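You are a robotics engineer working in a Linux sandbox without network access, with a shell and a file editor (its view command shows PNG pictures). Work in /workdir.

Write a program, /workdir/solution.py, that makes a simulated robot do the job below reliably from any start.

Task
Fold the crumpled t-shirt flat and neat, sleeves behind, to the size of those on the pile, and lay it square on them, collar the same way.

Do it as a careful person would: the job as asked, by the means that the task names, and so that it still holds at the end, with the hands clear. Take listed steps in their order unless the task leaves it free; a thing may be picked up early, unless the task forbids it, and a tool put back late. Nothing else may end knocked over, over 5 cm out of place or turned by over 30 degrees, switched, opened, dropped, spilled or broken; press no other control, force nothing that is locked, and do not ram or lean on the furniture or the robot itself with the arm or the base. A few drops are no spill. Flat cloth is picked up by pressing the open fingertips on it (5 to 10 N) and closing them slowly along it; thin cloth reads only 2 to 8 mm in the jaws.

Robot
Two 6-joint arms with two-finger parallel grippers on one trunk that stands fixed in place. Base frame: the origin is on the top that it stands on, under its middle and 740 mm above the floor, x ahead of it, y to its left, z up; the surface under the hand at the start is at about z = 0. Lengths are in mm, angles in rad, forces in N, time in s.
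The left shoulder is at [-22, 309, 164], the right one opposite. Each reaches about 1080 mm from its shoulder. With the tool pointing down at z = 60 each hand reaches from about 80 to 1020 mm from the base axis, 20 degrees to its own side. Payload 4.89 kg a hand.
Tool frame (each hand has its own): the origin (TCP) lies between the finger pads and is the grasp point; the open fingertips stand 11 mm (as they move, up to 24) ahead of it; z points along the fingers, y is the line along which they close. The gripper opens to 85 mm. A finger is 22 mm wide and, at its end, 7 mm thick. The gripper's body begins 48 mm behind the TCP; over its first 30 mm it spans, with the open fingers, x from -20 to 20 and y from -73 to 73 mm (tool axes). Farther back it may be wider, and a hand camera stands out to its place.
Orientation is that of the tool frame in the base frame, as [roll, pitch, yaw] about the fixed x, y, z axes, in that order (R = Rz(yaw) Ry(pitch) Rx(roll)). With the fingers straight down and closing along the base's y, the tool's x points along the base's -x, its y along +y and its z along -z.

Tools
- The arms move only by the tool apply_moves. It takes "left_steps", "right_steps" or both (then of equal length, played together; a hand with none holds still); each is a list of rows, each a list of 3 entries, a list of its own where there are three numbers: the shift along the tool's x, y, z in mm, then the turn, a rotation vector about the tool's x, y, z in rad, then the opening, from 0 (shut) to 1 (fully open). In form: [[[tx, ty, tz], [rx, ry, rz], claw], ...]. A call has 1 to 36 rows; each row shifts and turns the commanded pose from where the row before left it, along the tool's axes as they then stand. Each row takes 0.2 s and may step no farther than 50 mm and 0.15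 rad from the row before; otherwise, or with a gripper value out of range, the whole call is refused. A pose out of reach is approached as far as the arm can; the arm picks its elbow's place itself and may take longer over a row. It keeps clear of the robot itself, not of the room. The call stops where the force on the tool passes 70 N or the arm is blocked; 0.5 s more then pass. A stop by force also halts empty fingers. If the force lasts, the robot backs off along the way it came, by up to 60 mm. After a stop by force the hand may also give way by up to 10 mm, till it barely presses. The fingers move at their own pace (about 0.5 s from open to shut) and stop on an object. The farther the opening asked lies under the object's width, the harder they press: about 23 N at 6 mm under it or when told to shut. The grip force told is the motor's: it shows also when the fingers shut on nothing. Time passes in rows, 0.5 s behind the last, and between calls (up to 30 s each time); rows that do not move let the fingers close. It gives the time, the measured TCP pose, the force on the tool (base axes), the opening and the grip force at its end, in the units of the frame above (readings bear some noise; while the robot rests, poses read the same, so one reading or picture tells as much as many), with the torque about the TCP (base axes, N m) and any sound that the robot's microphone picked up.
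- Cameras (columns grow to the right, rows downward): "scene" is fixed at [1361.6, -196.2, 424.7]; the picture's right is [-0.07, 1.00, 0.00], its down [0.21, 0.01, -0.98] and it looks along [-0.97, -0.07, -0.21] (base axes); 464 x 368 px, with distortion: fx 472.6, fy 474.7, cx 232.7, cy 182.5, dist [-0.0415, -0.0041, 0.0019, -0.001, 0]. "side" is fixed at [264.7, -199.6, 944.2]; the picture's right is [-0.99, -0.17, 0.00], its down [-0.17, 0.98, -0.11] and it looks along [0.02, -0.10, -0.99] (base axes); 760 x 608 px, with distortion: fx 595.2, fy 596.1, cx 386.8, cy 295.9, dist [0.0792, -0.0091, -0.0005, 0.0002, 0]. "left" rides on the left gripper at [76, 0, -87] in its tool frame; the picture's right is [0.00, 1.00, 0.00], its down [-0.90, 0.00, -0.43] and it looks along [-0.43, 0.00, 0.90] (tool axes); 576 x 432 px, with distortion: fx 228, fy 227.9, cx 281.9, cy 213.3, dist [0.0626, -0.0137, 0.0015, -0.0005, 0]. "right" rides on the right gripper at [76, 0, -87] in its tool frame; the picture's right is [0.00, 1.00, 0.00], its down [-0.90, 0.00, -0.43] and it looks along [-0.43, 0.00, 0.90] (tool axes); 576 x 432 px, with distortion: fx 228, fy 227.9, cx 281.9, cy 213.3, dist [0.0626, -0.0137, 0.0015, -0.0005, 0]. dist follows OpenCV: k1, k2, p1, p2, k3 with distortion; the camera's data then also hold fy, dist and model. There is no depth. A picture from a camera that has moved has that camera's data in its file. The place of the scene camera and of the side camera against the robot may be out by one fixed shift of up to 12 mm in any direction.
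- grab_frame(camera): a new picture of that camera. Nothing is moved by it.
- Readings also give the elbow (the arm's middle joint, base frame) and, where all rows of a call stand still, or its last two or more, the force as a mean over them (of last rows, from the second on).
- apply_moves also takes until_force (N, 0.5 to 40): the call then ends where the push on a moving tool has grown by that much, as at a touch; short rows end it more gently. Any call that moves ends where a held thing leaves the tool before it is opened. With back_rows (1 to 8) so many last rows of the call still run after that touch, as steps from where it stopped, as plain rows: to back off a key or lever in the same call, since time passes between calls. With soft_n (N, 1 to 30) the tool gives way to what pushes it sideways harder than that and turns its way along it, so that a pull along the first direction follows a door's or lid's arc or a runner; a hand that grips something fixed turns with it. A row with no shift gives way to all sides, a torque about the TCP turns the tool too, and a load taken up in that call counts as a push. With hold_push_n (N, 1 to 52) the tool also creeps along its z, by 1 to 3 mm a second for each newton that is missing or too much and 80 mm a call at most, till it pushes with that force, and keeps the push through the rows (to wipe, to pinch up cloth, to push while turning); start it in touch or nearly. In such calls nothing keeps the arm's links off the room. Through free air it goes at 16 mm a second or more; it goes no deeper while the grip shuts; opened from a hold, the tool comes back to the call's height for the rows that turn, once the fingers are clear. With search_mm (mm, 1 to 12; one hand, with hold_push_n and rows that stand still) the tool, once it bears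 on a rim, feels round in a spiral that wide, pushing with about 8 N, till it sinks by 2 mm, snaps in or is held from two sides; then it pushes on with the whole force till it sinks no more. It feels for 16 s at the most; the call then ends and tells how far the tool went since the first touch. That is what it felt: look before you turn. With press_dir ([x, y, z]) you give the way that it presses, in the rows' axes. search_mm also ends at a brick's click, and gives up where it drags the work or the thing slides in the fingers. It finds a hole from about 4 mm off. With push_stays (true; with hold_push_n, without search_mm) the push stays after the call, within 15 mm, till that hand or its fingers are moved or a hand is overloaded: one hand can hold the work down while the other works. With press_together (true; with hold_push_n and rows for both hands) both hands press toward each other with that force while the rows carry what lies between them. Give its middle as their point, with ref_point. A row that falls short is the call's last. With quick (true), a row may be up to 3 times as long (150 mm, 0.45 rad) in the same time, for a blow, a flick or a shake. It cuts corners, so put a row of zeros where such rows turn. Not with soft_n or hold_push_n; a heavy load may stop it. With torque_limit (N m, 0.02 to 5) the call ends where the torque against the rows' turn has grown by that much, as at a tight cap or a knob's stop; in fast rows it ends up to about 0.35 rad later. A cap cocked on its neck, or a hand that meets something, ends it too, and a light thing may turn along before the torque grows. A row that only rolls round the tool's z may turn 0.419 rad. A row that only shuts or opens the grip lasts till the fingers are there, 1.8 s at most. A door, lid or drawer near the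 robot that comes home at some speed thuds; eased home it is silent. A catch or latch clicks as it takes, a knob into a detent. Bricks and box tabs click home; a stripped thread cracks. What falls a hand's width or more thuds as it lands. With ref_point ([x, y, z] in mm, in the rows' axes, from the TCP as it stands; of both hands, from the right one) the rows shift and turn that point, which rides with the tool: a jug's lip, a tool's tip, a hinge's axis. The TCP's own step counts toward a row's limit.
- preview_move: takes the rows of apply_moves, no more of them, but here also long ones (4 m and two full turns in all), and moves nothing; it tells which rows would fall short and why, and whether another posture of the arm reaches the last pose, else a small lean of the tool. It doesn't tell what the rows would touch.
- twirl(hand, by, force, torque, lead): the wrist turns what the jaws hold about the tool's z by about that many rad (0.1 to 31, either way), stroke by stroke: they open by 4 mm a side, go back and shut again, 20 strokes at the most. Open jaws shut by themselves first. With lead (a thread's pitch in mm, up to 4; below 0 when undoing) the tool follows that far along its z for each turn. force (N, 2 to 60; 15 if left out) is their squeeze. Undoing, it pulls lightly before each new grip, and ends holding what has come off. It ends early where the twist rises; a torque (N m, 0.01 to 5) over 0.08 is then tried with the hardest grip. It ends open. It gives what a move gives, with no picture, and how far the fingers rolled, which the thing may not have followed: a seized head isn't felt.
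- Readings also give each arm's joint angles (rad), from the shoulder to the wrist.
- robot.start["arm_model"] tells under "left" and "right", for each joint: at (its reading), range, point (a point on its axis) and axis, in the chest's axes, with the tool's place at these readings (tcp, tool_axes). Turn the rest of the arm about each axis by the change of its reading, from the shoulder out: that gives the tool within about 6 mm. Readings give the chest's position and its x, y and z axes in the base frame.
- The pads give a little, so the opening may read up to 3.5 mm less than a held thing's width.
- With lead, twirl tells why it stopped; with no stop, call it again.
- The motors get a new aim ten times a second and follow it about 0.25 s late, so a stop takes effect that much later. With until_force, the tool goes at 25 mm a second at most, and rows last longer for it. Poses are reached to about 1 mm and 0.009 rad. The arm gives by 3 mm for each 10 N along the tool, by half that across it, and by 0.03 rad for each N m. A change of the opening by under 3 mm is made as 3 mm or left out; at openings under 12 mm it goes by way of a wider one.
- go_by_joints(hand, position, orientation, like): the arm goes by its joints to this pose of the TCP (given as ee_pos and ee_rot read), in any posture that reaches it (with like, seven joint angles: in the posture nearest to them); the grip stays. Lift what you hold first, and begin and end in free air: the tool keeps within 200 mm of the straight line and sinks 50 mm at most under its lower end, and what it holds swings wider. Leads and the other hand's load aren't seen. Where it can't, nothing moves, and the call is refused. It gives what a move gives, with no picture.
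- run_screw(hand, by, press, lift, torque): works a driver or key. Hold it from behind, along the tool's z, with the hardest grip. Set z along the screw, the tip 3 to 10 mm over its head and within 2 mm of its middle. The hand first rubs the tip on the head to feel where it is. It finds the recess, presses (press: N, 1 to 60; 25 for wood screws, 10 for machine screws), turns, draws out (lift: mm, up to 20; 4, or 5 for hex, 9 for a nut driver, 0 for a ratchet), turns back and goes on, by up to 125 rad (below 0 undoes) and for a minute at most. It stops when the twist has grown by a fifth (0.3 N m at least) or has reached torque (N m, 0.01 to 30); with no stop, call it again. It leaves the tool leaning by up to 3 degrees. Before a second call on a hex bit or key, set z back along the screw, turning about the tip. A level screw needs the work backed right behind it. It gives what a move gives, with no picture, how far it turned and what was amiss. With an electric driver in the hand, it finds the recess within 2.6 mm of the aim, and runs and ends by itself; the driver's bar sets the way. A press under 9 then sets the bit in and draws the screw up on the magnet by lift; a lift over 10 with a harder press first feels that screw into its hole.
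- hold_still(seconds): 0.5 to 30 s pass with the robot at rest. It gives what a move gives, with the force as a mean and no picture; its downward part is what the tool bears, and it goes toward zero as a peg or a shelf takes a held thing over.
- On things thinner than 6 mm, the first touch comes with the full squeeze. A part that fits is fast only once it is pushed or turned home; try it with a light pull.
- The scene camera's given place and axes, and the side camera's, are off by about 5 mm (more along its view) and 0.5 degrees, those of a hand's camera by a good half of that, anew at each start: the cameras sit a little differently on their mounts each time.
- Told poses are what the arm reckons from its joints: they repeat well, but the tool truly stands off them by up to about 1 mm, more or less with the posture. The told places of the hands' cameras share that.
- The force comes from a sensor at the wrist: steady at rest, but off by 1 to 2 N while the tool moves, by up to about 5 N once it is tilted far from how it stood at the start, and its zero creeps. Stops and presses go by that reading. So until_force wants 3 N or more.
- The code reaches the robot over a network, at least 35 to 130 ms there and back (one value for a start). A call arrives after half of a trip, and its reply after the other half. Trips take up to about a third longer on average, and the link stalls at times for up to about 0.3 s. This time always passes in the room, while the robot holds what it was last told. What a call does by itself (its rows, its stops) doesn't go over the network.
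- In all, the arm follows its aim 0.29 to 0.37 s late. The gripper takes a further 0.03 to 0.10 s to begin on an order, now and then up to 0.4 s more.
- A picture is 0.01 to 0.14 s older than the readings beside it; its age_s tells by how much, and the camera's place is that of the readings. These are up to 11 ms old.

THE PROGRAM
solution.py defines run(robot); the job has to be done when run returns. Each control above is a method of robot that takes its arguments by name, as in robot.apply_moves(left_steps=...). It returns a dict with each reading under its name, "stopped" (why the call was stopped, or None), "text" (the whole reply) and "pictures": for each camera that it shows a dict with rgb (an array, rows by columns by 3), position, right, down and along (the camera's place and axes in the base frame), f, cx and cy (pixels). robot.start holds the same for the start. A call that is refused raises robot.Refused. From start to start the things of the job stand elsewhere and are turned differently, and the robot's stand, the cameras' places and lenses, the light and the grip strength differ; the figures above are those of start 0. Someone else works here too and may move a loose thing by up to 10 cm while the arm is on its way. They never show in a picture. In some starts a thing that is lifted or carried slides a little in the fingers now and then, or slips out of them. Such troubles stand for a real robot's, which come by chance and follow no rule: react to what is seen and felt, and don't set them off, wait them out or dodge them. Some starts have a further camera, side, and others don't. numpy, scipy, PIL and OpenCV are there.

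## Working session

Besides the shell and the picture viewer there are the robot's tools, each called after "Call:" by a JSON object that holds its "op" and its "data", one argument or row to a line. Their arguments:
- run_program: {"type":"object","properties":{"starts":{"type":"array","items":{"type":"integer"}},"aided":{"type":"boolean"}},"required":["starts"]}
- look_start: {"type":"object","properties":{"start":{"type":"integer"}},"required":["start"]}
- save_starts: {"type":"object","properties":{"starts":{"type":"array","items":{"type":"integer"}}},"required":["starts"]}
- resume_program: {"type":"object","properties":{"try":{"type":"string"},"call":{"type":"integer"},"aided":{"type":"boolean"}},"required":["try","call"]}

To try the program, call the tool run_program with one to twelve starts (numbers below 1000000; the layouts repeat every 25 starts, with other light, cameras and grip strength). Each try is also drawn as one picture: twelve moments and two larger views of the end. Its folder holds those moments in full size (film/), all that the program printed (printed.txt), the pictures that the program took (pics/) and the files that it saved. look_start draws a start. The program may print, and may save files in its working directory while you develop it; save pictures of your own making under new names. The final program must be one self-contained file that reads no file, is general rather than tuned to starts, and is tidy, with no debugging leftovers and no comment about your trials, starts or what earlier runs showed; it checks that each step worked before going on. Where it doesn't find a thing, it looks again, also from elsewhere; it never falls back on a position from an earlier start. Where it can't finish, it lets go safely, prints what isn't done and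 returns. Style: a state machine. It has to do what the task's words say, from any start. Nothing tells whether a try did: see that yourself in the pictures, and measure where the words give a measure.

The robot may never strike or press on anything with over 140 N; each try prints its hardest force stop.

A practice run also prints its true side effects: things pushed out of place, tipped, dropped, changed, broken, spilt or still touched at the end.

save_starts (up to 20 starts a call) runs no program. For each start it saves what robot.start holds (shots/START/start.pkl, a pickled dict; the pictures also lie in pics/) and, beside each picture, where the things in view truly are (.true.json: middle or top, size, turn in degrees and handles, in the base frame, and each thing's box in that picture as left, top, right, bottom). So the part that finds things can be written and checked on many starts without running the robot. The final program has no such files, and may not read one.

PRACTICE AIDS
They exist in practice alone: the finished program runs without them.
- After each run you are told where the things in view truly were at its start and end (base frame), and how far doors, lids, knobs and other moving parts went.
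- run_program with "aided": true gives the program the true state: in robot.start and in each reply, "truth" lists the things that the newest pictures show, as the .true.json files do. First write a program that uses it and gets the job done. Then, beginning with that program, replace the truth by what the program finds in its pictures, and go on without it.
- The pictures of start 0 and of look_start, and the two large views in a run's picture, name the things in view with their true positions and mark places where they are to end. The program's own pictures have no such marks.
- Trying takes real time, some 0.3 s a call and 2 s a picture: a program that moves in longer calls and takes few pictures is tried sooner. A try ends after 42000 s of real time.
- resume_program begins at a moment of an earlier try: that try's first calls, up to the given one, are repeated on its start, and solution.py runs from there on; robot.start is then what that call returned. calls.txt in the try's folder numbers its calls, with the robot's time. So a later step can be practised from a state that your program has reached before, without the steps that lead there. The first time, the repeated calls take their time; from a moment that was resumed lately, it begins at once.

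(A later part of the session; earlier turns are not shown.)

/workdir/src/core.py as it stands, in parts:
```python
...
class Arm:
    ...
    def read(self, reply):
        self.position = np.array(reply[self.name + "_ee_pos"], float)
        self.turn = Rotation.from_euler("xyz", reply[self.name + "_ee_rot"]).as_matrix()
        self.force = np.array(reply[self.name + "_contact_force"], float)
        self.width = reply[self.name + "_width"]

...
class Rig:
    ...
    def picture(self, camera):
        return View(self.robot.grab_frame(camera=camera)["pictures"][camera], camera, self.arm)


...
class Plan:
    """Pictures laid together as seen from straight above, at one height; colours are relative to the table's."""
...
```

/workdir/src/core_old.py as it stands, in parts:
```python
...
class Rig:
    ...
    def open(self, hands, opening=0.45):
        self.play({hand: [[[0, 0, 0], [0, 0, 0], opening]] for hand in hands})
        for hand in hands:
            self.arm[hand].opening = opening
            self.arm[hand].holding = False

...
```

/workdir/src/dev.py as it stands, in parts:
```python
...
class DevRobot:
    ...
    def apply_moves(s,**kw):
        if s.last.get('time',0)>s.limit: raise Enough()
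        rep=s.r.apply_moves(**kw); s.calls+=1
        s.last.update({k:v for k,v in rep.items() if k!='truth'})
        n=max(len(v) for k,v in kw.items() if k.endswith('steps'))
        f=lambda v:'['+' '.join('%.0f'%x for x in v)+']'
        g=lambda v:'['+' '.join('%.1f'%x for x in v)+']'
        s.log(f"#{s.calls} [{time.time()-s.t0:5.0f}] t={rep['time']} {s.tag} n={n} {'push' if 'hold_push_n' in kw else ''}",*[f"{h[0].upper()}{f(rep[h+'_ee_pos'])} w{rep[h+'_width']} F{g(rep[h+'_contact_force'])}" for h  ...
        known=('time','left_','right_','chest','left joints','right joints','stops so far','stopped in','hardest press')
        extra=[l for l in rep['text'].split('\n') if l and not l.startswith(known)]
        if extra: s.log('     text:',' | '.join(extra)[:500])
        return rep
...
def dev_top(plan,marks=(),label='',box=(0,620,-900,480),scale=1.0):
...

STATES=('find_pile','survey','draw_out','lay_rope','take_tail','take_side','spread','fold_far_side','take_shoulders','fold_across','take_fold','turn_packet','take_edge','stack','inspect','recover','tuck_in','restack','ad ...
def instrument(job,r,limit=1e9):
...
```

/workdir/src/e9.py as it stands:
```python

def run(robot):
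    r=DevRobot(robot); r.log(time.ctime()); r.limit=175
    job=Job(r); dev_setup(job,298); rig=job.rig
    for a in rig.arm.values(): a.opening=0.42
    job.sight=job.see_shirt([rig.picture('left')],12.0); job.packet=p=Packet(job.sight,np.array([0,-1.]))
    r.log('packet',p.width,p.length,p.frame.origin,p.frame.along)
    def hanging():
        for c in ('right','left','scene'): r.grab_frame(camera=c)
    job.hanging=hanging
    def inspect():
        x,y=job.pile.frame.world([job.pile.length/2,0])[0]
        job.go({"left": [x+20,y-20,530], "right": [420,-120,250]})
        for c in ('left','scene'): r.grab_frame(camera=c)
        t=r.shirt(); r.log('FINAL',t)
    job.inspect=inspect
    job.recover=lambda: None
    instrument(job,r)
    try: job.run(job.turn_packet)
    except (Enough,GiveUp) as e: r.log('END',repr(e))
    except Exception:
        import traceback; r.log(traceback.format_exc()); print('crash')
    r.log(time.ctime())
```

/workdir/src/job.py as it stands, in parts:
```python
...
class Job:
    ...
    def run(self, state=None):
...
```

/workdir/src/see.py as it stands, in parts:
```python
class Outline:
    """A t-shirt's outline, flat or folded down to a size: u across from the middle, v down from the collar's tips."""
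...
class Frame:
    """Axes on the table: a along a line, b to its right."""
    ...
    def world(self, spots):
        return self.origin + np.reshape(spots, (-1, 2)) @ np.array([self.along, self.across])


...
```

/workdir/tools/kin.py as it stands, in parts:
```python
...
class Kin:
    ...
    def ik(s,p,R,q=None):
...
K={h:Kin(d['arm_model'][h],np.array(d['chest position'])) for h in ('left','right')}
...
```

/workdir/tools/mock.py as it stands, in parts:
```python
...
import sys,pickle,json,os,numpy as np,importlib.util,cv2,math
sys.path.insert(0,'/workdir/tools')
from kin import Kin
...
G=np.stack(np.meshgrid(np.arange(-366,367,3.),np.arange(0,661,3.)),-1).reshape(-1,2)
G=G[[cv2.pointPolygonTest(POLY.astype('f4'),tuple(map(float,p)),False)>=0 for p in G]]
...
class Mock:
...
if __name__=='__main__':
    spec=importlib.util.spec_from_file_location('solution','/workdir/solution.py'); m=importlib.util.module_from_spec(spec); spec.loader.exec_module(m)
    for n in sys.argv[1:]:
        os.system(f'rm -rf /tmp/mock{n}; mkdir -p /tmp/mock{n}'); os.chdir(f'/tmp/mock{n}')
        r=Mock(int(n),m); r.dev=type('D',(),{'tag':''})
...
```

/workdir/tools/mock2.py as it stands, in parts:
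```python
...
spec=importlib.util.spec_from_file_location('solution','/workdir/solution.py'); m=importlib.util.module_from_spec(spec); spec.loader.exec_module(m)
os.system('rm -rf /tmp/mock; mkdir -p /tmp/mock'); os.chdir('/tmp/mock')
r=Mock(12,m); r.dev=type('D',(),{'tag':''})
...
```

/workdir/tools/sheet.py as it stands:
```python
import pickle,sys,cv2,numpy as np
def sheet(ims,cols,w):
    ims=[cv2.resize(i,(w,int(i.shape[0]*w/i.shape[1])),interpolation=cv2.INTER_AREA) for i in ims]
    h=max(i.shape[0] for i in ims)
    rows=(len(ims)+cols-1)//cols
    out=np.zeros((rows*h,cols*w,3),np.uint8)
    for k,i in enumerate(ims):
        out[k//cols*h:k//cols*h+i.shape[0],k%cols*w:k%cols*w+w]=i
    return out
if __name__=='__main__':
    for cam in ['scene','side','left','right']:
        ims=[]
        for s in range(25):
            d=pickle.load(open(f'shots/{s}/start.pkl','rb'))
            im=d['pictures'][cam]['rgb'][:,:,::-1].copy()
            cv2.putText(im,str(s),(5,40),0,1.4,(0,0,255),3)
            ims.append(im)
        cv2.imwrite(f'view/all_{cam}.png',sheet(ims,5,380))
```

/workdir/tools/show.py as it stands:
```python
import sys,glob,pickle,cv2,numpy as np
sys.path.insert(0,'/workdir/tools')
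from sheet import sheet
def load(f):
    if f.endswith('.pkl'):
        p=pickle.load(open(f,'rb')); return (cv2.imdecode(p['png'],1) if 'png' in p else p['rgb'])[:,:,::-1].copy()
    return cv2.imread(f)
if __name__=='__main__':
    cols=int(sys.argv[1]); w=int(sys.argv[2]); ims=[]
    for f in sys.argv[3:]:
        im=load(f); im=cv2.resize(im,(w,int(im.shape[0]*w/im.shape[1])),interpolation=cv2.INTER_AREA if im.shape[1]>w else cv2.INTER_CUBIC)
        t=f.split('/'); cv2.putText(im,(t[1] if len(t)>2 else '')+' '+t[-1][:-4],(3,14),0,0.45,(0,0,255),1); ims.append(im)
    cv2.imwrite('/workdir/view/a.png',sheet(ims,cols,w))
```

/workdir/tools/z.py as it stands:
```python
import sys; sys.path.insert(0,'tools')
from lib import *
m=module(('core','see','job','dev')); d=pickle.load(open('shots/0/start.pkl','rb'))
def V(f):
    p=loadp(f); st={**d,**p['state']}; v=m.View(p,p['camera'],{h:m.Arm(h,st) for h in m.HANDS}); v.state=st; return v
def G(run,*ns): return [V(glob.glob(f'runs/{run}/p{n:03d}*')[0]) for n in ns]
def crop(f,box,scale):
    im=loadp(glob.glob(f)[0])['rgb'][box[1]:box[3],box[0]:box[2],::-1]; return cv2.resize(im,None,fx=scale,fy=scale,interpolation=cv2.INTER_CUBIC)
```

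```bash
cd /workdir; cat src/core.py src/see.py src/job.py src/dev.py src/e9.py > solution.py
cat > tools/mock3.py <<'E'
import sys; sys.path.insert(0,'/workdir/tools')
from mock import *
spec=importlib.util.spec_from_file_location('solution','/workdir/solution.py'); m=importlib.util.module_from_spec(spec); spec.loader.exec_module(m)
os.system('rm -rf /tmp/mock; mkdir -p /tmp/mock'); os.chdir('/tmp/mock')
r=Mock(12,m); r.dev=type('D',(),{'tag':''})
for h,p in (('left',(388,1,527)),('right',(449,-401,326))):
    r.p[h]=np.array(p,float); r.R[h]=np.diag([-1.,1,-1]); r.q[h]=r.K[h].ik(r.p[h],r.R[h])[0]; r.w[h]=36
r.start.update({k:v for k,v in r.rep().items() if k!='pictures'})
u=np.where(abs(G[:,0])>140,np.sign(G[:,0])*280-G[:,0],G[:,0]); v=np.where(G[:,1]<368,G[:,1],736-G[:,1])
r.P=np.array([345,-278])+np.outer(v,[0,1])+np.outer(u,[1,0])
ap=r.apply_moves
def ap2(**kw):
    rep=ap(**kw)
    if r.dev.tag=='turn_packet' and 'hold_push_n' in kw: r.P=np.array([165,-60])+np.outer(v,[1,0])+np.outer(u,[0,1])
    for h in r.K:
        if h+'_steps' in kw and kw[h+'_steps'][-1][2]==0: rep[h+'_width']=9.3
    return rep
r.apply_moves=ap2; r.cloth=lambda:None
init=m.DevRobot.__init__
def new(self,robot): init(self,robot); robot.dev=self
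m.DevRobot.__init__=new
m.run(r); print(open('log.txt').read())
E
python3 tools/mock3.py; tail -25 runs/014_start12/log.txt
```

```text
  ARMS 9 turn_packet (26, 19, [479.0, -56.0, 33.0], [274.0, -56.0, 33.0])
  ARMS 13 turn_packet (26, 0, [479.0, -56.0, 85.0], [274.0, -56.0, 85.0])
Tue Dec 29 09:50:06 2026
#1 pic 1 left  ([[296, -196, 5], [394, -196, 5], [265, -92, 5], [425, -92, 5], [345, -260, 5]], 0.3)
packet 274.0000000000001 358.09090909090907 [ 347.         -270.09090909] [1.78828409e-16 1.00000000e+00]
-- turn_packet at call 1
#2 [    0] t=3.0 turn_packet n=11  L[347 43 33] w85.0 F[0.0 0.0 0.0] R[347 -162 33] w85.0 F[0.0 0.0 0.0] 
#3 [    0] t=8.8 turn_packet n=20 push L[478 -56 33] w85.0 F[0.0 0.0 0.0] R[274 -56 33] w85.0 F[0.0 0.0 0.0] 
#4 [    1] t=12.6 turn_packet n=15  L[364 -26 530] w85.0 F[0.0 0.0 0.0] R[450 -416 330] w85.0 F[0.0 0.0 0.0] 
#5 pic 2 left turn_packet ([[247, -109, 5], [247, -11, 5], [351, -140, 5], [351, 20, 5], [183, -60, 5]], 0.3)
#6 pic 3 right turn_packet ([[247, -109, 5], [247, -11, 5], [351, -140, 5], [351, 20, 5], [183, -60, 5]], 0.3)
   1 t=12.6 turn_packet>take_edge w 275 l 359 bulge 1 mis 0.6 at [[351. -57.]] 0.0
-- take_edge at call 6
#7 [    1] t=16.6 take_edge n=16  L[268 55 36] w35.7 F[0.0 0.0 0.0] R[500 55 36] w35.7 F[0.0 0.0 0.0] 
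#8 [    1] t=20.2 take_edge n=9 push L[268 55 36] w9.3 F[0.0 0.0 0.0] R[500 55 36] w9.3 F[0.0 0.0 0.0] 
-- stack at call 8
#9 [    1] t=23.6 stack n=13  L[262 300 138] w9.3 F[0.0 0.0 0.0] R[494 300 138] w9.3 F[0.0 0.0 0.0] 
#10 pic 4 right stack ([[247, -109, 5], [247, -11, 5], [351, -140, 5], [351, 20, 5], [183, -60, 5]], 0.3)
#11 pic 5 left stack ([[247, -109, 5], [247, -11, 5], [351, -140, 5], [351, 20, 5], [183, -60, 5]], 0.3)
#12 pic 6 scene stack ([[247, -109, 5], [247, -11, 5], [351, -140, 5], [351, 20, 5], [183, -60, 5]], 0.3)
#13 [    1] t=25.6 stack n=6  L[262 388 80] w9.3 F[0.0 0.0 0.0] R[494 388 80] w9.3 F[0.0 0.0 0.0] 
#14 pic 7 right stack ([[247, -109, 5], [247, -11, 5], [351, -140, 5], [351, 20, 5], [183, -60, 5]], 0.3)
#15 pic 8 left stack ([[247, -109, 5], [247, -11, 5], [351, -140, 5], [351, 20, 5], [183, -60, 5]], 0.3)
#16 pic 9 scene stack ([[247, -109, 5], [247, -11, 5], [351, -140, 5], [351, 20, 5], [183, -60, 5]], 0.3)
#17 [    1] t=26.6 stack n=1  L[262 388 80] w35.7 F[0.0 0.0 0.0] R[494 388 80] w35.7 F[0.0 0.0 0.0] 
-- inspect at call 17
#18 [    2] t=32.2 inspect n=24  L[364 278 530] w35.7 F[0.0 0.0 0.0] R[420 -120 250] w35.7 F[0.0 0.0 0.0] 
#19 pic 10 left inspect ([[247, -109, 5], [247, -11, 5], [351, -140, 5], [351, 20, 5], [183, -60, 5]], 0.3)
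#20 pic 11 scene inspect ([[247, -109, 5], [247, -11, 5], [351, -140, 5], [351, 20, 5], [183, -60, 5]], 0.3)
FINAL {'name': 'blue work t-shirt', 'centre': [338.0, -174.0, 16.0], 'corners': [[531.0, -150.0, 24.0], [332.0, 65.0, 23.0], [201.0, -320.0, 41.0], [443.0, -368.0, 30.0]], 'top_z': 62.0, 'own_corners': [[np.float64(247.0), np.float64(-109.0), 5], [np.float64(247.0), np.float64(-11.0), 5], [np.float64(351.0), np.float64(-140.0), 5], [np.float64(351.0), np.float64(20.0), 5]], 'lies_open': 0.3, 'neck': [np.float64(183.0), np.float64(-60.0), 5], 'box': [334, 189, 636, 539]}
Tue Dec 29 09:50:08 2026

#26 pic 9 right fold_across ([[444, -175, 11], [248, -201, 5], [220, -173, 15], [464, -191, 2], [334, -216, 38]], 0.27)
#27 pic 10 left fold_across ([[444, -175, 11], [248, -201, 5], [220, -173, 15], [464, -191, 2], [334, -216, 38]], 0.27)
#28 pic 11 scene fold_across ([[444, -175, 11], [248, -201, 5], [220, -173, 15], [464, -191, 2], [334, -215, 38]], 0.27)
#29 [ 1237] t=117.5 fold_across n=1  L[216 -221 35] w36.1 F[0.1 -0.3 0.8] R[481 -251 34] w36.1 F[-1.4 0.2 0.4] 
   4 t=117.5 fold_across>take_fold hem [ 353. -198.] -96.3
-- take_fold at call 29
#30 [ 1298] t=121.7 take_fold n=16  L[367 -69 448] w36.1 F[0.3 -0.2 -0.5] R[449 -401 326] w36.1 F[0.1 0.5 -0.1] 
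#31 [ 1302] t=123.4 take_fold n=5  L[397 263 128] w36.1 F[0.1 -0.2 0.1] R[450 -401 326] w36.1 F[0.1 0.4 -0.6] 
#32 [ 1306] t=125.3 take_fold n=6  L[377 272 527] w36.1 F[-0.2 0.2 -0.5] R[450 -401 326] w36.1 F[-0.2 0.3 -0.7] 
#33 pic 12 left take_fold ([[442, -172, 12], [253, -196, 10], [224, -167, 18], [462, -188, 3], [330, -278, 2]], 0.3)
#34 [ 1310] t=127.1 take_fold n=3  L[388 1 527] w36.1 F[-0.3 0.3 -0.4] R[449 -401 326] w36.1 F[0.1 0.3 -0.2] 
#35 pic 13 left take_fold ([[442, -172, 12], [253, -196, 10], [224, -167, 18], [462, -188, 3], [330, -278, 2]], 0.3)
#36 [ 1335] t=131.2 take_fold n=16  L[242 80 33] w36.3 F[-0.5 0.5 7.0] R[485 64 34] w36.3 F[-0.4 -1.0 6.6] 
#37 [ 1571] t=139.4 take_fold n=9 push L[242 79 30] w1.5 F[0.3 0.1 6.7] R[486 64 36] w7.7 F[-0.2 0.9 7.2] 
#38 [ 1631] t=141.1 take_fold n=5  L[242 80 30] w44.0 F[0.1 0.5 2.7] R[486 64 36] w7.7 F[-0.4 1.1 7.3] 
#39 [ 1709] t=144.0 take_fold n=9 push L[242 79 29] w2.0 F[0.5 -0.5 8.5] R[486 64 36] w7.7 F[-0.4 1.1 6.9] 
#40 [ 1760] t=145.8 take_fold n=5  L[242 79 29] w52.8 F[-0.4 0.1 2.4] R[486 64 36] w7.7 F[-0.5 1.0 7.1] 
#41 [ 1862] t=149.4 take_fold n=9 push L[242 79 29] w2.0 F[0.2 -0.5 8.6] R[486 64 36] w7.7 F[-0.4 1.4 7.2] 
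   5 t=149.4 take_fold>stack w 287 l 369 bulge 12 mis 6.1
   pile [[343. 298.]] 0.5 281 365 top 38.0 edge 550.0
-- stack at call 41
#42 [ 1939] t=152.2 stack n=27  L[247 186 311] w2.0 F[0.1 -0.4 -0.7] R[471 103 314] w6.8 F[0.6 0.2 -0.9] STOP stopped in row 11 (left hand): the arm was blocked (upper arm on something outside); the c
     text: the left upper arm leant on something, up to 25 N
-- recover at call 42
Tue Dec 29 05:31:22 2026
```

Call:
{"op": "resume_program", "data": {
  "try": "014_start12",
  "call": 59,
  "aided": true
}}

```text
start 12: the program ran to its end; ended at 165 s after 20 calls; force stops 0; side effects: none; picture: runs/017_start12/film.png
truly, at the start (base frame, mm): blue work t-shirt middle [338.0, -174.0, 16.0], its own corners (two of the hem, then the upper outer ends) [[384.0, -154.0, 36.0], [284.0, -84.0, 38.0], [278.0, -179.0, 35.0], [417.0, -192.0, 43.0]], the middle of its top edge [256.0, -280.0, 35.0], 30% lying open
truly, at the end (base frame, mm): blue work t-shirt middle [387.0, 255.0, 49.0], its own corners (two of the hem, then the upper outer ends) [[327.0, 132.0, 23.0], [335.0, 186.0, 41.0], [280.0, 436.0, 42.0], [321.0, 117.0, 1.0]], the middle of its top edge [184.0, 288.0, 41.0], 33% lying open
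```

```bash
cd /workdir; cat runs/017_start12/log.txt; ls runs/017_start12; python3 tools/show.py 3 560 runs/017_start12/p*.pkl
```

```text
Tue Dec 29 10:29:07 2026
#1 pic 1 left  ([[442, -172, 12], [253, -196, 10], [224, -167, 18], [462, -188, 3], [330, -278, 2]], 0.3)
packet 287.0762797769106 368.5738752379058 [ 341.70502942 -284.634306  ] [0.06115825 0.99812808]
-- turn_packet at call 1
#2 [   25] t=130.7 turn_packet n=12  L[362 37 33] w85.1 F[-0.1 -0.4 0.1] R[349 -156 33] w85.1 F[-0.3 0.3 0.4] 
#3 [  156] t=135.4 turn_packet n=20 push L[485 -58 15] w85.6 F[0.0 1.2 4.0] R[288 -56 18] w85.6 F[-0.2 -0.6 2.2] 
#4 [  198] t=139.3 turn_packet n=15  L[363 -24 529] w85.1 F[0.2 0.0 -0.6] R[451 -416 330] w84.7 F[0.2 0.1 0.0] 
#5 pic 2 left turn_packet ([[305, -170, 12], [227, 12, 10], [249, 51, 20], [295, -194, 3], [175, -85, 2]], 0.3)
#6 pic 3 right turn_packet ([[305, -170, 12], [227, 12, 10], [249, 51, 20], [295, -194, 3], [175, -85, 2]], 0.3)
   1 t=139.3 turn_packet>take_edge w 289 l 365 bulge 10 mis 5.3 at [[341. -63.]] 10.3
-- take_edge at call 6
#7 [  225] t=143.9 take_edge n=17  L[247 36 35] w35.6 F[0.0 0.2 2.5] R[469 85 35] w36.1 F[-0.4 0.1 1.5] 
#8 [  528] t=151.8 take_edge n=9 push L[247 35 34] w8.8 F[1.0 -0.6 7.3] R[469 85 33] w6.8 F[0.1 -2.1 7.1] 
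-- stack at call 8
#9 [  668] t=155.6 stack n=15  L[270 303 135] w8.4 F[0.1 -1.3 -0.4] R[497 312 134] w6.4 F[-0.6 -1.7 -1.2] 
#10 pic 4 right stack ([[307, 83, 12], [315, 150, 31], [275, 311, 122], [294, 62, 3], [185, 213, 44]], 0.29)
#11 pic 5 left stack ([[307, 83, 12], [315, 150, 31], [275, 311, 122], [294, 62, 3], [184, 213, 45]], 0.29)
#12 pic 6 scene stack ([[307, 83, 12], [315, 150, 31], [275, 311, 122], [294, 62, 3], [185, 213, 45]], 0.29)
#13 [  771] t=157.8 stack n=6  L[270 391 77] w7.9 F[0.5 -2.4 0.9] R[497 400 77] w6.4 F[-0.9 -1.7 2.9] 
#14 pic 7 right stack ([[328, 132, 24], [335, 186, 41], [275, 403, 66], [321, 116, 3], [183, 290, 41]], 0.31)
#15 pic 8 left stack ([[328, 132, 24], [335, 186, 41], [275, 403, 66], [321, 116, 3], [183, 290, 41]], 0.31)
#16 pic 9 scene stack ([[328, 132, 24], [335, 186, 41], [275, 403, 66], [321, 116, 3], [183, 290, 41]], 0.31)
#17 [  827] t=159.2 stack n=1  L[270 391 78] w36.1 F[-0.1 -0.8 2.2] R[497 400 77] w35.6 F[-0.7 0.6 2.9] 
-- inspect at call 17
#18 [  942] t=164.9 inspect n=24  L[363 281 526] w36.1 F[-0.1 -0.1 -0.6] R[420 -120 247] w35.2 F[-0.1 0.5 0.2] 
#19 pic 10 left inspect ([[327, 132, 23], [335, 186, 41], [280, 436, 42], [321, 117, 1], [184, 288, 41]], 0.33)
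#20 pic 11 scene inspect ([[327, 132, 23], [335, 186, 41], [280, 436, 42], [321, 117, 1], [184, 288, 41]], 0.33)
FINAL {'name': 'blue work t-shirt', 'centre': [387.0, 255.0, 49.0], 'corners': [[546.0, 135.0, 55.0], [508.0, 418.0, 59.0], [194.0, 434.0, 55.0], [224.0, 125.0, 35.0]], 'top_z': 91.0, 'own_corners': [[327.0, 132.0, 23.0], [335.0, 186.0, 41.0], [280.0, 436.0, 42.0], [321.0, 117.0, 1.0]], 'lies_open': 0.33, 'neck': [184.0, 288.0, 41.0]}
Tue Dec 29 10:44:51 2026
calls.txt
film
film.png
log.txt
p001__left.pkl
p002_turn_packet_left.pkl
p003_turn_packet_right.pkl
p004_stack_right.pkl
p005_stack_left.pkl
p006_stack_scene.pkl
p007_stack_right.pkl
p008_stack_left.pkl
p009_stack_scene.pkl
p010_inspect_left.pkl
p011_inspect_scene.pkl
pics
printed.txt
solution.py
v01.jpg
```

View /workdir/view/a.png

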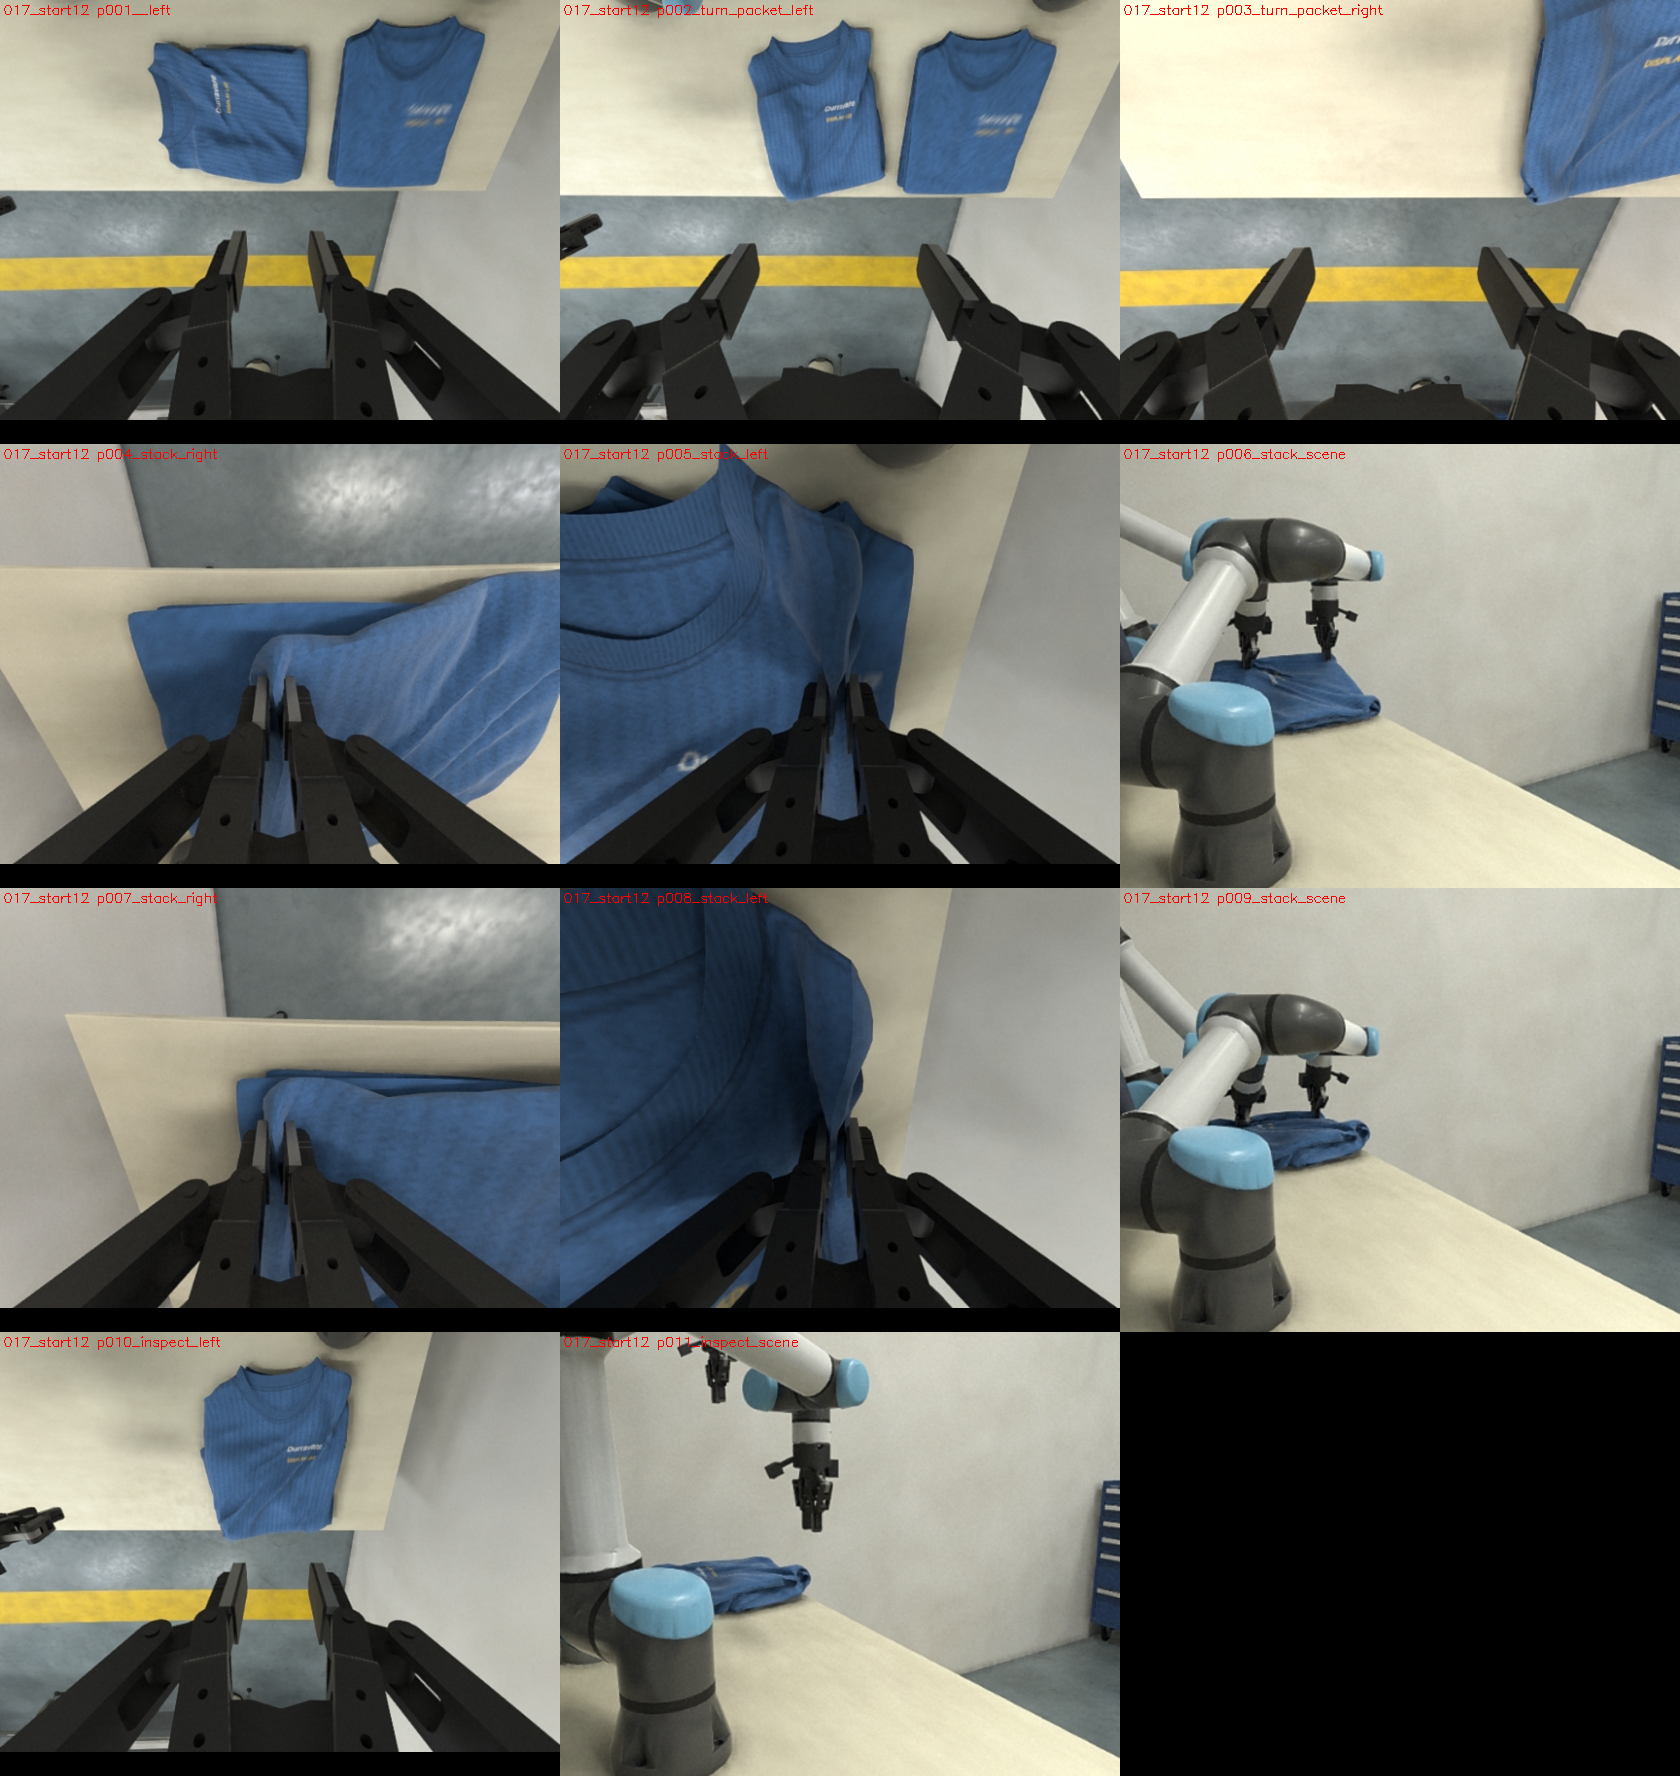

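```bash
cd /workdir; cat > /tmp/a.py <<'E'
exec(open('tools/z.py').read())
ims=[]
for n,z in ((1,12),(2,12),(10,45)):
    v=G('017_start12',n)[0]; p=m.Plan([v],z)
    st=v.state; t=[t for t in st['truth'] if 'neck' in t][0]
    mk=[(k,c,(0,255,255)) for k,c in zip(['HR','HL','SL','SR','N'],t['own_corners']+[t['neck']])]
    pile=[t for t in st['truth'] if 'neck' not in t]; print(pile)
    mk.append((m.Frame((163,298),(1,0)).world(m.Outline(279,363).corners[:,::-1]),(0,128,255)))
    mk.append(([c[:2] for c in t['corners']],(0,255,0)))
    im=m.dev_top(p,mk,'',box=(100,620,-320,480)); ims.append(cv2.resize(im,None,fx=2,fy=2,interpolation=cv2.INTER_CUBIC))
a=np.vstack([np.hstack(ims[:2]),np.hstack([ims[2],cv2.resize(crop('runs/017_start12/p010*',(180,10,400,230),3),(800,520))])])
cv2.imwrite('view/a.png',a)
E
python3 /tmp/a.py; ls runs/017_start12/film
```

```text
[]
[]
[]
00_0s.png
01_15s.png
02_30s.png
03_48s.png
04_64s.png
05_81s.png
06_95s.png
07_116s.png
08_131s.png
09_152s.png
10_158s.png
11_165s.png
```

View /workdir/view/a.png

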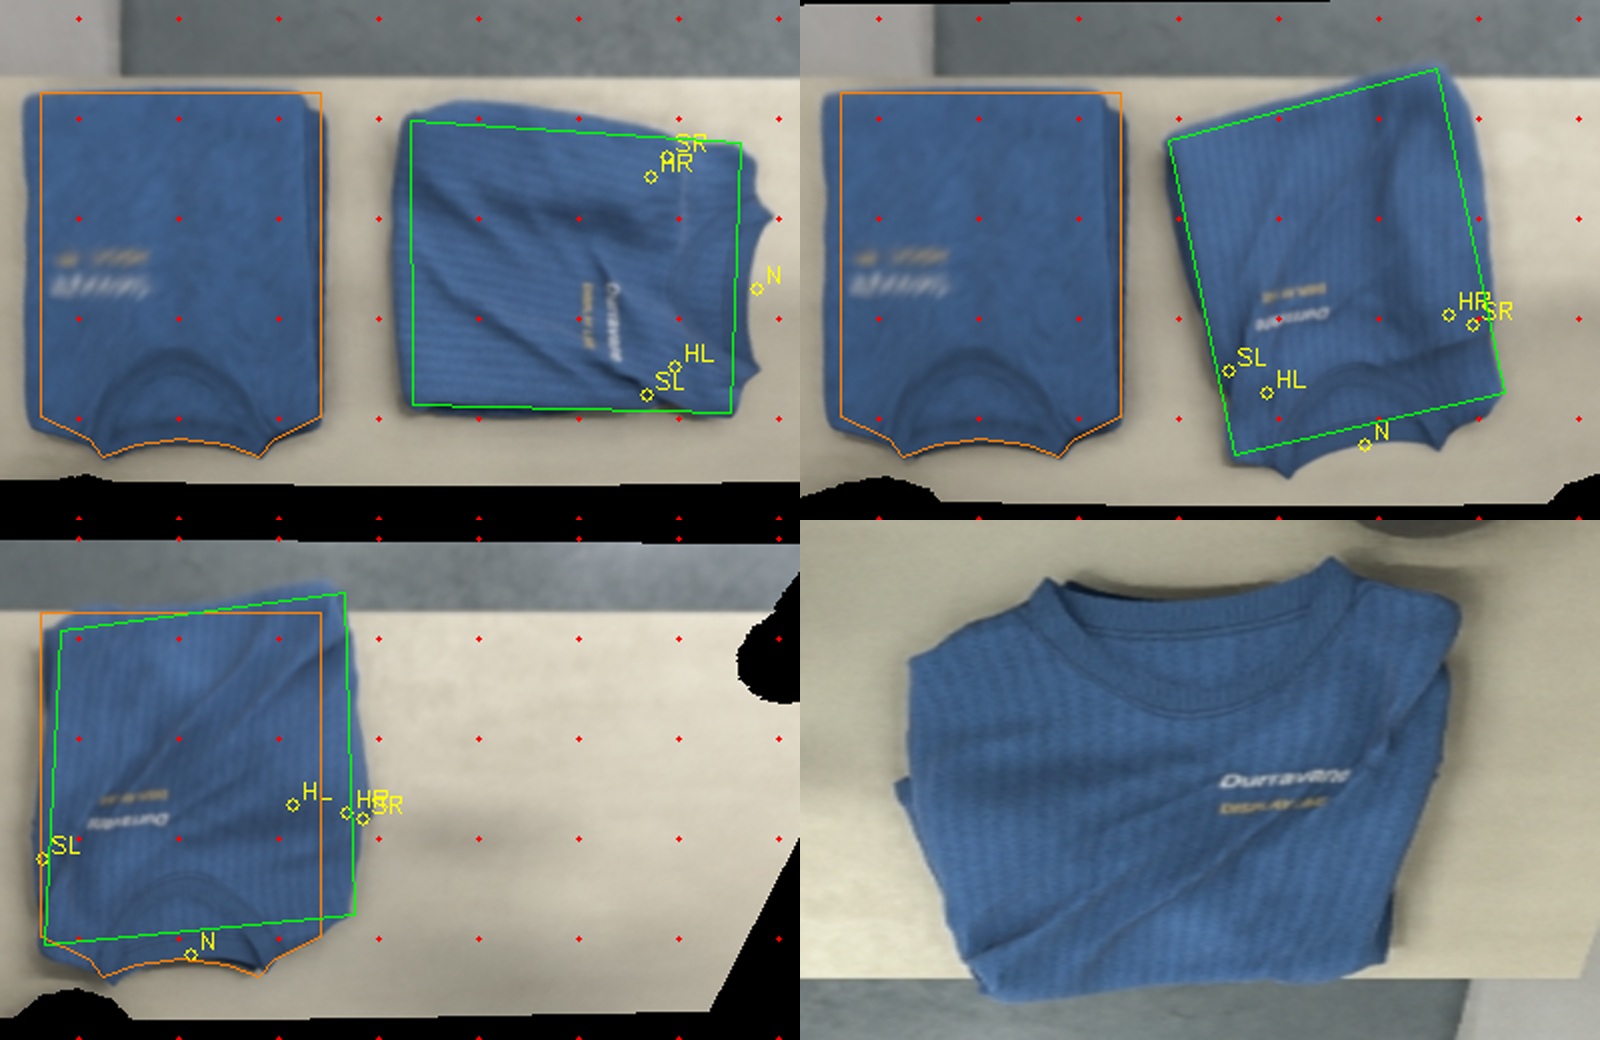

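View /workdir/runs/017_start12/film.png

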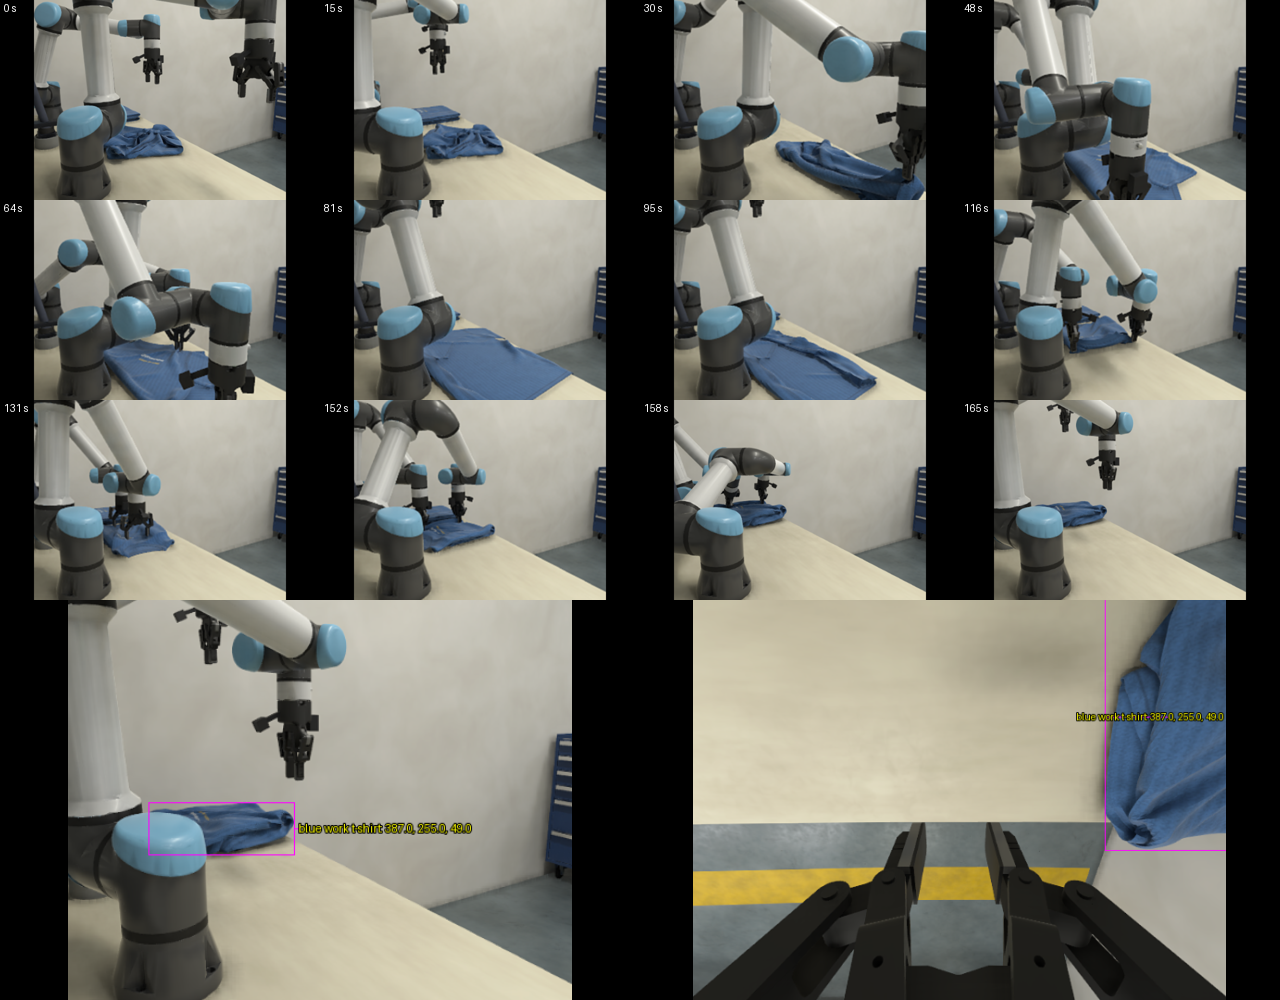

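```bash
cd /workdir; ls runs | tr '\n' ' '; for r in 013_start12 015_start12; do echo; echo $r; tail -32 runs/$r/log.txt | cut -c1-230; ls runs/$r; done
```

```text
004_start0 005_start0 005_start1 005_start2 006_start0 007_start0 007_start1 007_start10 007_start11 007_start12 007_start2 007_start3 007_start4 007_start5 007_start6 007_start8 007_start9 008_start0 008_start1 008_start10 008_start11 008_start12 008_start2 008_start3 008_start4 008_start5 008_start6 008_start8 008_start9 009_start12 010_start8 011_start12 012_start12 013_start12 014_start12 015_start12 016_start13 016_start14 016_start15 016_start16 016_start17 016_start18 016_start19 016_start20 016_start21 016_start22 016_start23 016_start24 017_start12 
013_start12
#9 [  551] t=116.5 stack n=19  L[571 420 377] w3.3 F[-0.3 -0.4 -0.3] R[568 162 378] w4.4 F[-0.7 0.1 -0.3] 
#10 pic 6 right stack ([[209, 266, 47], [208, 439, 14], [495, 366, 161], [499, 168, 222], [595, 306, 338]], 0.34)
#11 pic 7 left stack ([[209, 266, 47], [208, 439, 14], [493, 367, 162], [501, 166, 222], [595, 306, 338]], 0.34)
#12 pic 8 scene stack ([[209, 266, 47], [208, 439, 14], [497, 368, 160], [499, 167, 222], [595, 306, 338]], 0.34)
#13 [  701] t=121.3 stack n=19  L[220 420 75] w3.3 F[0.2 -1.3 4.6] R[218 164 75] w5.3 F[-0.6 0.1 4.4] 
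#14 pic 9 right stack ([[206, 270, 41], [209, 438, 13], [296, 391, 48], [235, 250, 54], [235, 319, 71]], 0.26)
#15 pic 10 left stack ([[206, 270, 41], [209, 438, 13], [296, 391, 48], [235, 250, 54], [235, 319, 71]], 0.26)
#16 pic 11 scene stack ([[206, 270, 41], [209, 438, 13], [296, 391, 48], [235, 250, 54], [235, 319, 71]], 0.26)
#17 [  782] t=123.4 stack n=1  L[219 420 75] w36.1 F[-1.5 0.3 2.8] R[218 164 75] w36.1 F[-0.2 0.6 1.0] 
-- inspect at call 17
#18 [  846] t=125.5 inspect n=7  L[363 271 528] w35.2 F[0.0 0.2 -0.3] R[468 -152 328] w36.1 F[0.3 0.7 0.0] 
#19 pic 12 left inspect ([[206, 270, 41], [214, 438, 8], [298, 390, 47], [236, 251, 57], [193, 318, 67]], 0.28)
#20 pic 13 scene inspect ([[206, 270, 41], [214, 438, 8], [298, 390, 47], [236, 251, 57], [193, 318, 67]], 0.28)
fold at 355.0
-- restack at call 20
#21 [  926] t=128.4 restack n=5  L[485 409 297] w35.2 F[-0.8 0.7 0.2] R[484 173 297] w36.1 F[-1.2 1.9 -1.3] 
#22 [  989] t=131.0 restack n=5  L[504 410 76] w35.2 F[-0.2 0.5 0.2] R[503 175 76] w36.1 F[-1.3 2.2 -0.4] 
#23 [ 1147] t=136.0 restack n=9 push L[498 410 62] w0.9 F[2.0 0.6 5.9] R[497 174 60] w0.0 F[2.1 2.6 6.5] 
#24 [ 1202] t=137.9 restack n=6  L[503 410 74] w44.4 F[0.0 0.4 0.5] R[503 174 73] w44.0 F[-0.8 1.7 -0.6] 
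#25 [ 1476] t=145.8 restack n=9 push L[498 410 64] w2.9 F[-0.3 0.0 8.1] R[498 175 61] w1.1 F[1.4 1.5 8.2] 
#26 [ 1536] t=147.6 restack n=5  L[499 410 64] w2.9 F[-1.1 -0.1 11.5] R[503 175 72] w53.2 F[-0.8 0.8 -1.1] 
#27 [ 1660] t=151.1 restack n=9 push L[498 410 63] w2.4 F[-0.4 1.7 8.3] R[499 174 60] w0.0 F[-0.3 0.0 5.8] 
#28 pic 14 right restack ([[208, 285, 39], [224, 453, 4], [309, 403, 44], [237, 265, 56], [168, 347, 39]], 0.29)
#29 pic 15 left restack ([[208, 285, 39], [224, 453, 4], [309, 403, 44], [237, 265, 56], [168, 347, 39]], 0.29)
#30 pic 16 scene restack ([[208, 285, 39], [224, 453, 4], [309, 403, 44], [237, 265, 56], [168, 347, 39]], 0.29)
#31 [ 1761] t=153.7 restack n=1  L[499 410 65] w35.6 F[0.3 0.6 3.3] R[499 175 62] w36.7 F[0.1 2.8 4.0] 
-- inspect at call 31
#32 [ 1809] t=156.8 inspect n=7  L[365 271 526] w35.6 F[-0.7 -0.2 -0.1] R[468 -150 327] w36.1 F[-0.1 1.1 -0.5] 
#33 pic 17 left inspect ([[215, 278, 41], [226, 446, 3], [311, 399, 46], [244, 259, 58], [172, 338, 40]], 0.29)
#34 pic 18 scene inspect ([[215, 278, 41], [226, 446, 3], [311, 399, 46], [244, 259, 58], [172, 338, 40]], 0.29)
fold at 363.0
Tue Dec 29 04:45:47 2026
calls.txt
film
film.png
log.txt
p001_take_shoulders_left.pkl
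p002_take_shoulders_right.pkl
p003_stack_right.pkl
p004_stack_left.pkl
p005_stack_scene.pkl
p006_stack_right.pkl
p007_stack_left.pkl
p008_stack_scene.pkl
p009_stack_right.pkl
p010_stack_left.pkl
p011_stack_scene.pkl
p012_inspect_left.pkl
p013_inspect_scene.pkl
p014_restack_right.pkl
p015_restack_left.pkl
p016_restack_scene.pkl
p017_inspect_left.pkl
p018_inspect_scene.pkl
pics
printed.txt
solution.py
v01.jpg

015_start12
Tue Dec 29 06:06:30 2026
-- take_fold at call 0
#1 pic 1 left take_fold ([[442, -172, 12], [253, -196, 10], [224, -167, 18], [462, -188, 3], [330, -278, 2]], 0.3)
#2 [   40] t=131.5 take_fold n=16  L[242 60 36] w36.1 F[0.1 0.0 2.0] R[484 60 36] w36.3 F[0.6 -0.2 3.2] 
#3 [  568] t=139.6 take_fold n=9 push L[242 60 35] w7.3 F[0.7 0.3 6.9] R[485 60 36] w8.4 F[-1.0 0.2 7.0] 
   1 t=139.6 take_fold>stack w 287 l 369 bulge 12 mis 6.3
   pile [[344. 298.]] 0.0 279 363 top 38.0 edge 550.0
-- stack at call 3
#4 [  943] t=145.9 stack n=27  L[186 425 452] w3.5 F[0.3 -1.0 -0.7] R[188 175 453] w6.8 F[-2.7 3.3 -2.0] 
#5 pic 2 right stack ([[174, 188, 179], [187, 450, 146], [174, 425, 192], [180, 207, 159], [178, 327, 103]], 0.08)
#6 pic 3 left stack ([[174, 188, 179], [188, 449, 146], [174, 424, 192], [180, 207, 159], [178, 327, 103]], 0.08)
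#7 pic 4 scene stack ([[173, 188, 179], [188, 449, 146], [175, 424, 192], [180, 207, 159], [176, 326, 103]], 0.08)
#8 [ 1251] t=150.9 stack n=20  L[530 424 77] w3.5 F[-1.8 0.4 2.5] R[531 173 77] w7.3 F[-2.2 3.1 1.2] 
#9 pic 5 right stack ([[265, 179, 54], [275, 451, 5], [279, 437, 47], [243, 205, 40], [164, 326, 41]], 0.35)
#10 pic 6 left stack ([[265, 179, 54], [275, 451, 5], [279, 437, 47], [243, 205, 40], [164, 326, 41]], 0.35)
#11 pic 7 scene stack ([[265, 179, 54], [275, 451, 5], [279, 437, 47], [243, 205, 40], [164, 326, 41]], 0.35)
#12 [ 1347] t=152.3 stack n=1  L[530 424 76] w35.6 F[-0.4 0.7 0.1] R[531 173 77] w36.1 F[-1.3 1.8 -0.8] 
#13 [ 1405] t=153.7 stack n=3  L[565 424 134] w35.6 F[-0.5 0.8 -0.2] R[566 173 135] w36.1 F[-1.3 1.5 -1.8] 
-- inspect at call 13
#14 [ 1511] t=156.4 inspect n=9  L[363 281 526] w35.6 F[0.2 0.1 -0.4] R[470 -150 327] w36.1 F[-0.4 0.0 -0.1] 
#15 pic 8 left inspect ([[265, 179, 54], [274, 451, 5], [278, 437, 47], [243, 205, 40], [164, 326, 41]], 0.36)
#16 pic 9 scene inspect ([[265, 179, 54], [274, 451, 5], [278, 437, 47], [243, 205, 40], [164, 326, 41]], 0.36)
#17 pic 10 right inspect ([[265, 179, 54], [274, 451, 5], [278, 437, 47], [243, 205, 40], [164, 326, 41]], 0.36)
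#19 pic 11 left inspect ([[265, 179, 54], [274, 451, 5], [278, 437, 47], [243, 205, 40], [164, 326, 41]], 0.36)
Tue Dec 29 06:31:56 2026
calls.txt
film
film.png
log.txt
p001_take_fold_left.pkl
p002_stack_right.pkl
p003_stack_left.pkl
p004_stack_scene.pkl
p005_stack_right.pkl
p006_stack_left.pkl
p007_stack_scene.pkl
p008_inspect_left.pkl
p009_inspect_scene.pkl
p010_inspect_right.pkl
p011_inspect_left.pkl
pics
printed.txt
solution.py
v01.jpg
```

```bash
cd /workdir; python3 tools/show.py 3 560 runs/015_start12/p00[2-9]*.pkl runs/015_start12/p010*.pkl
```

```text
(no output)
```

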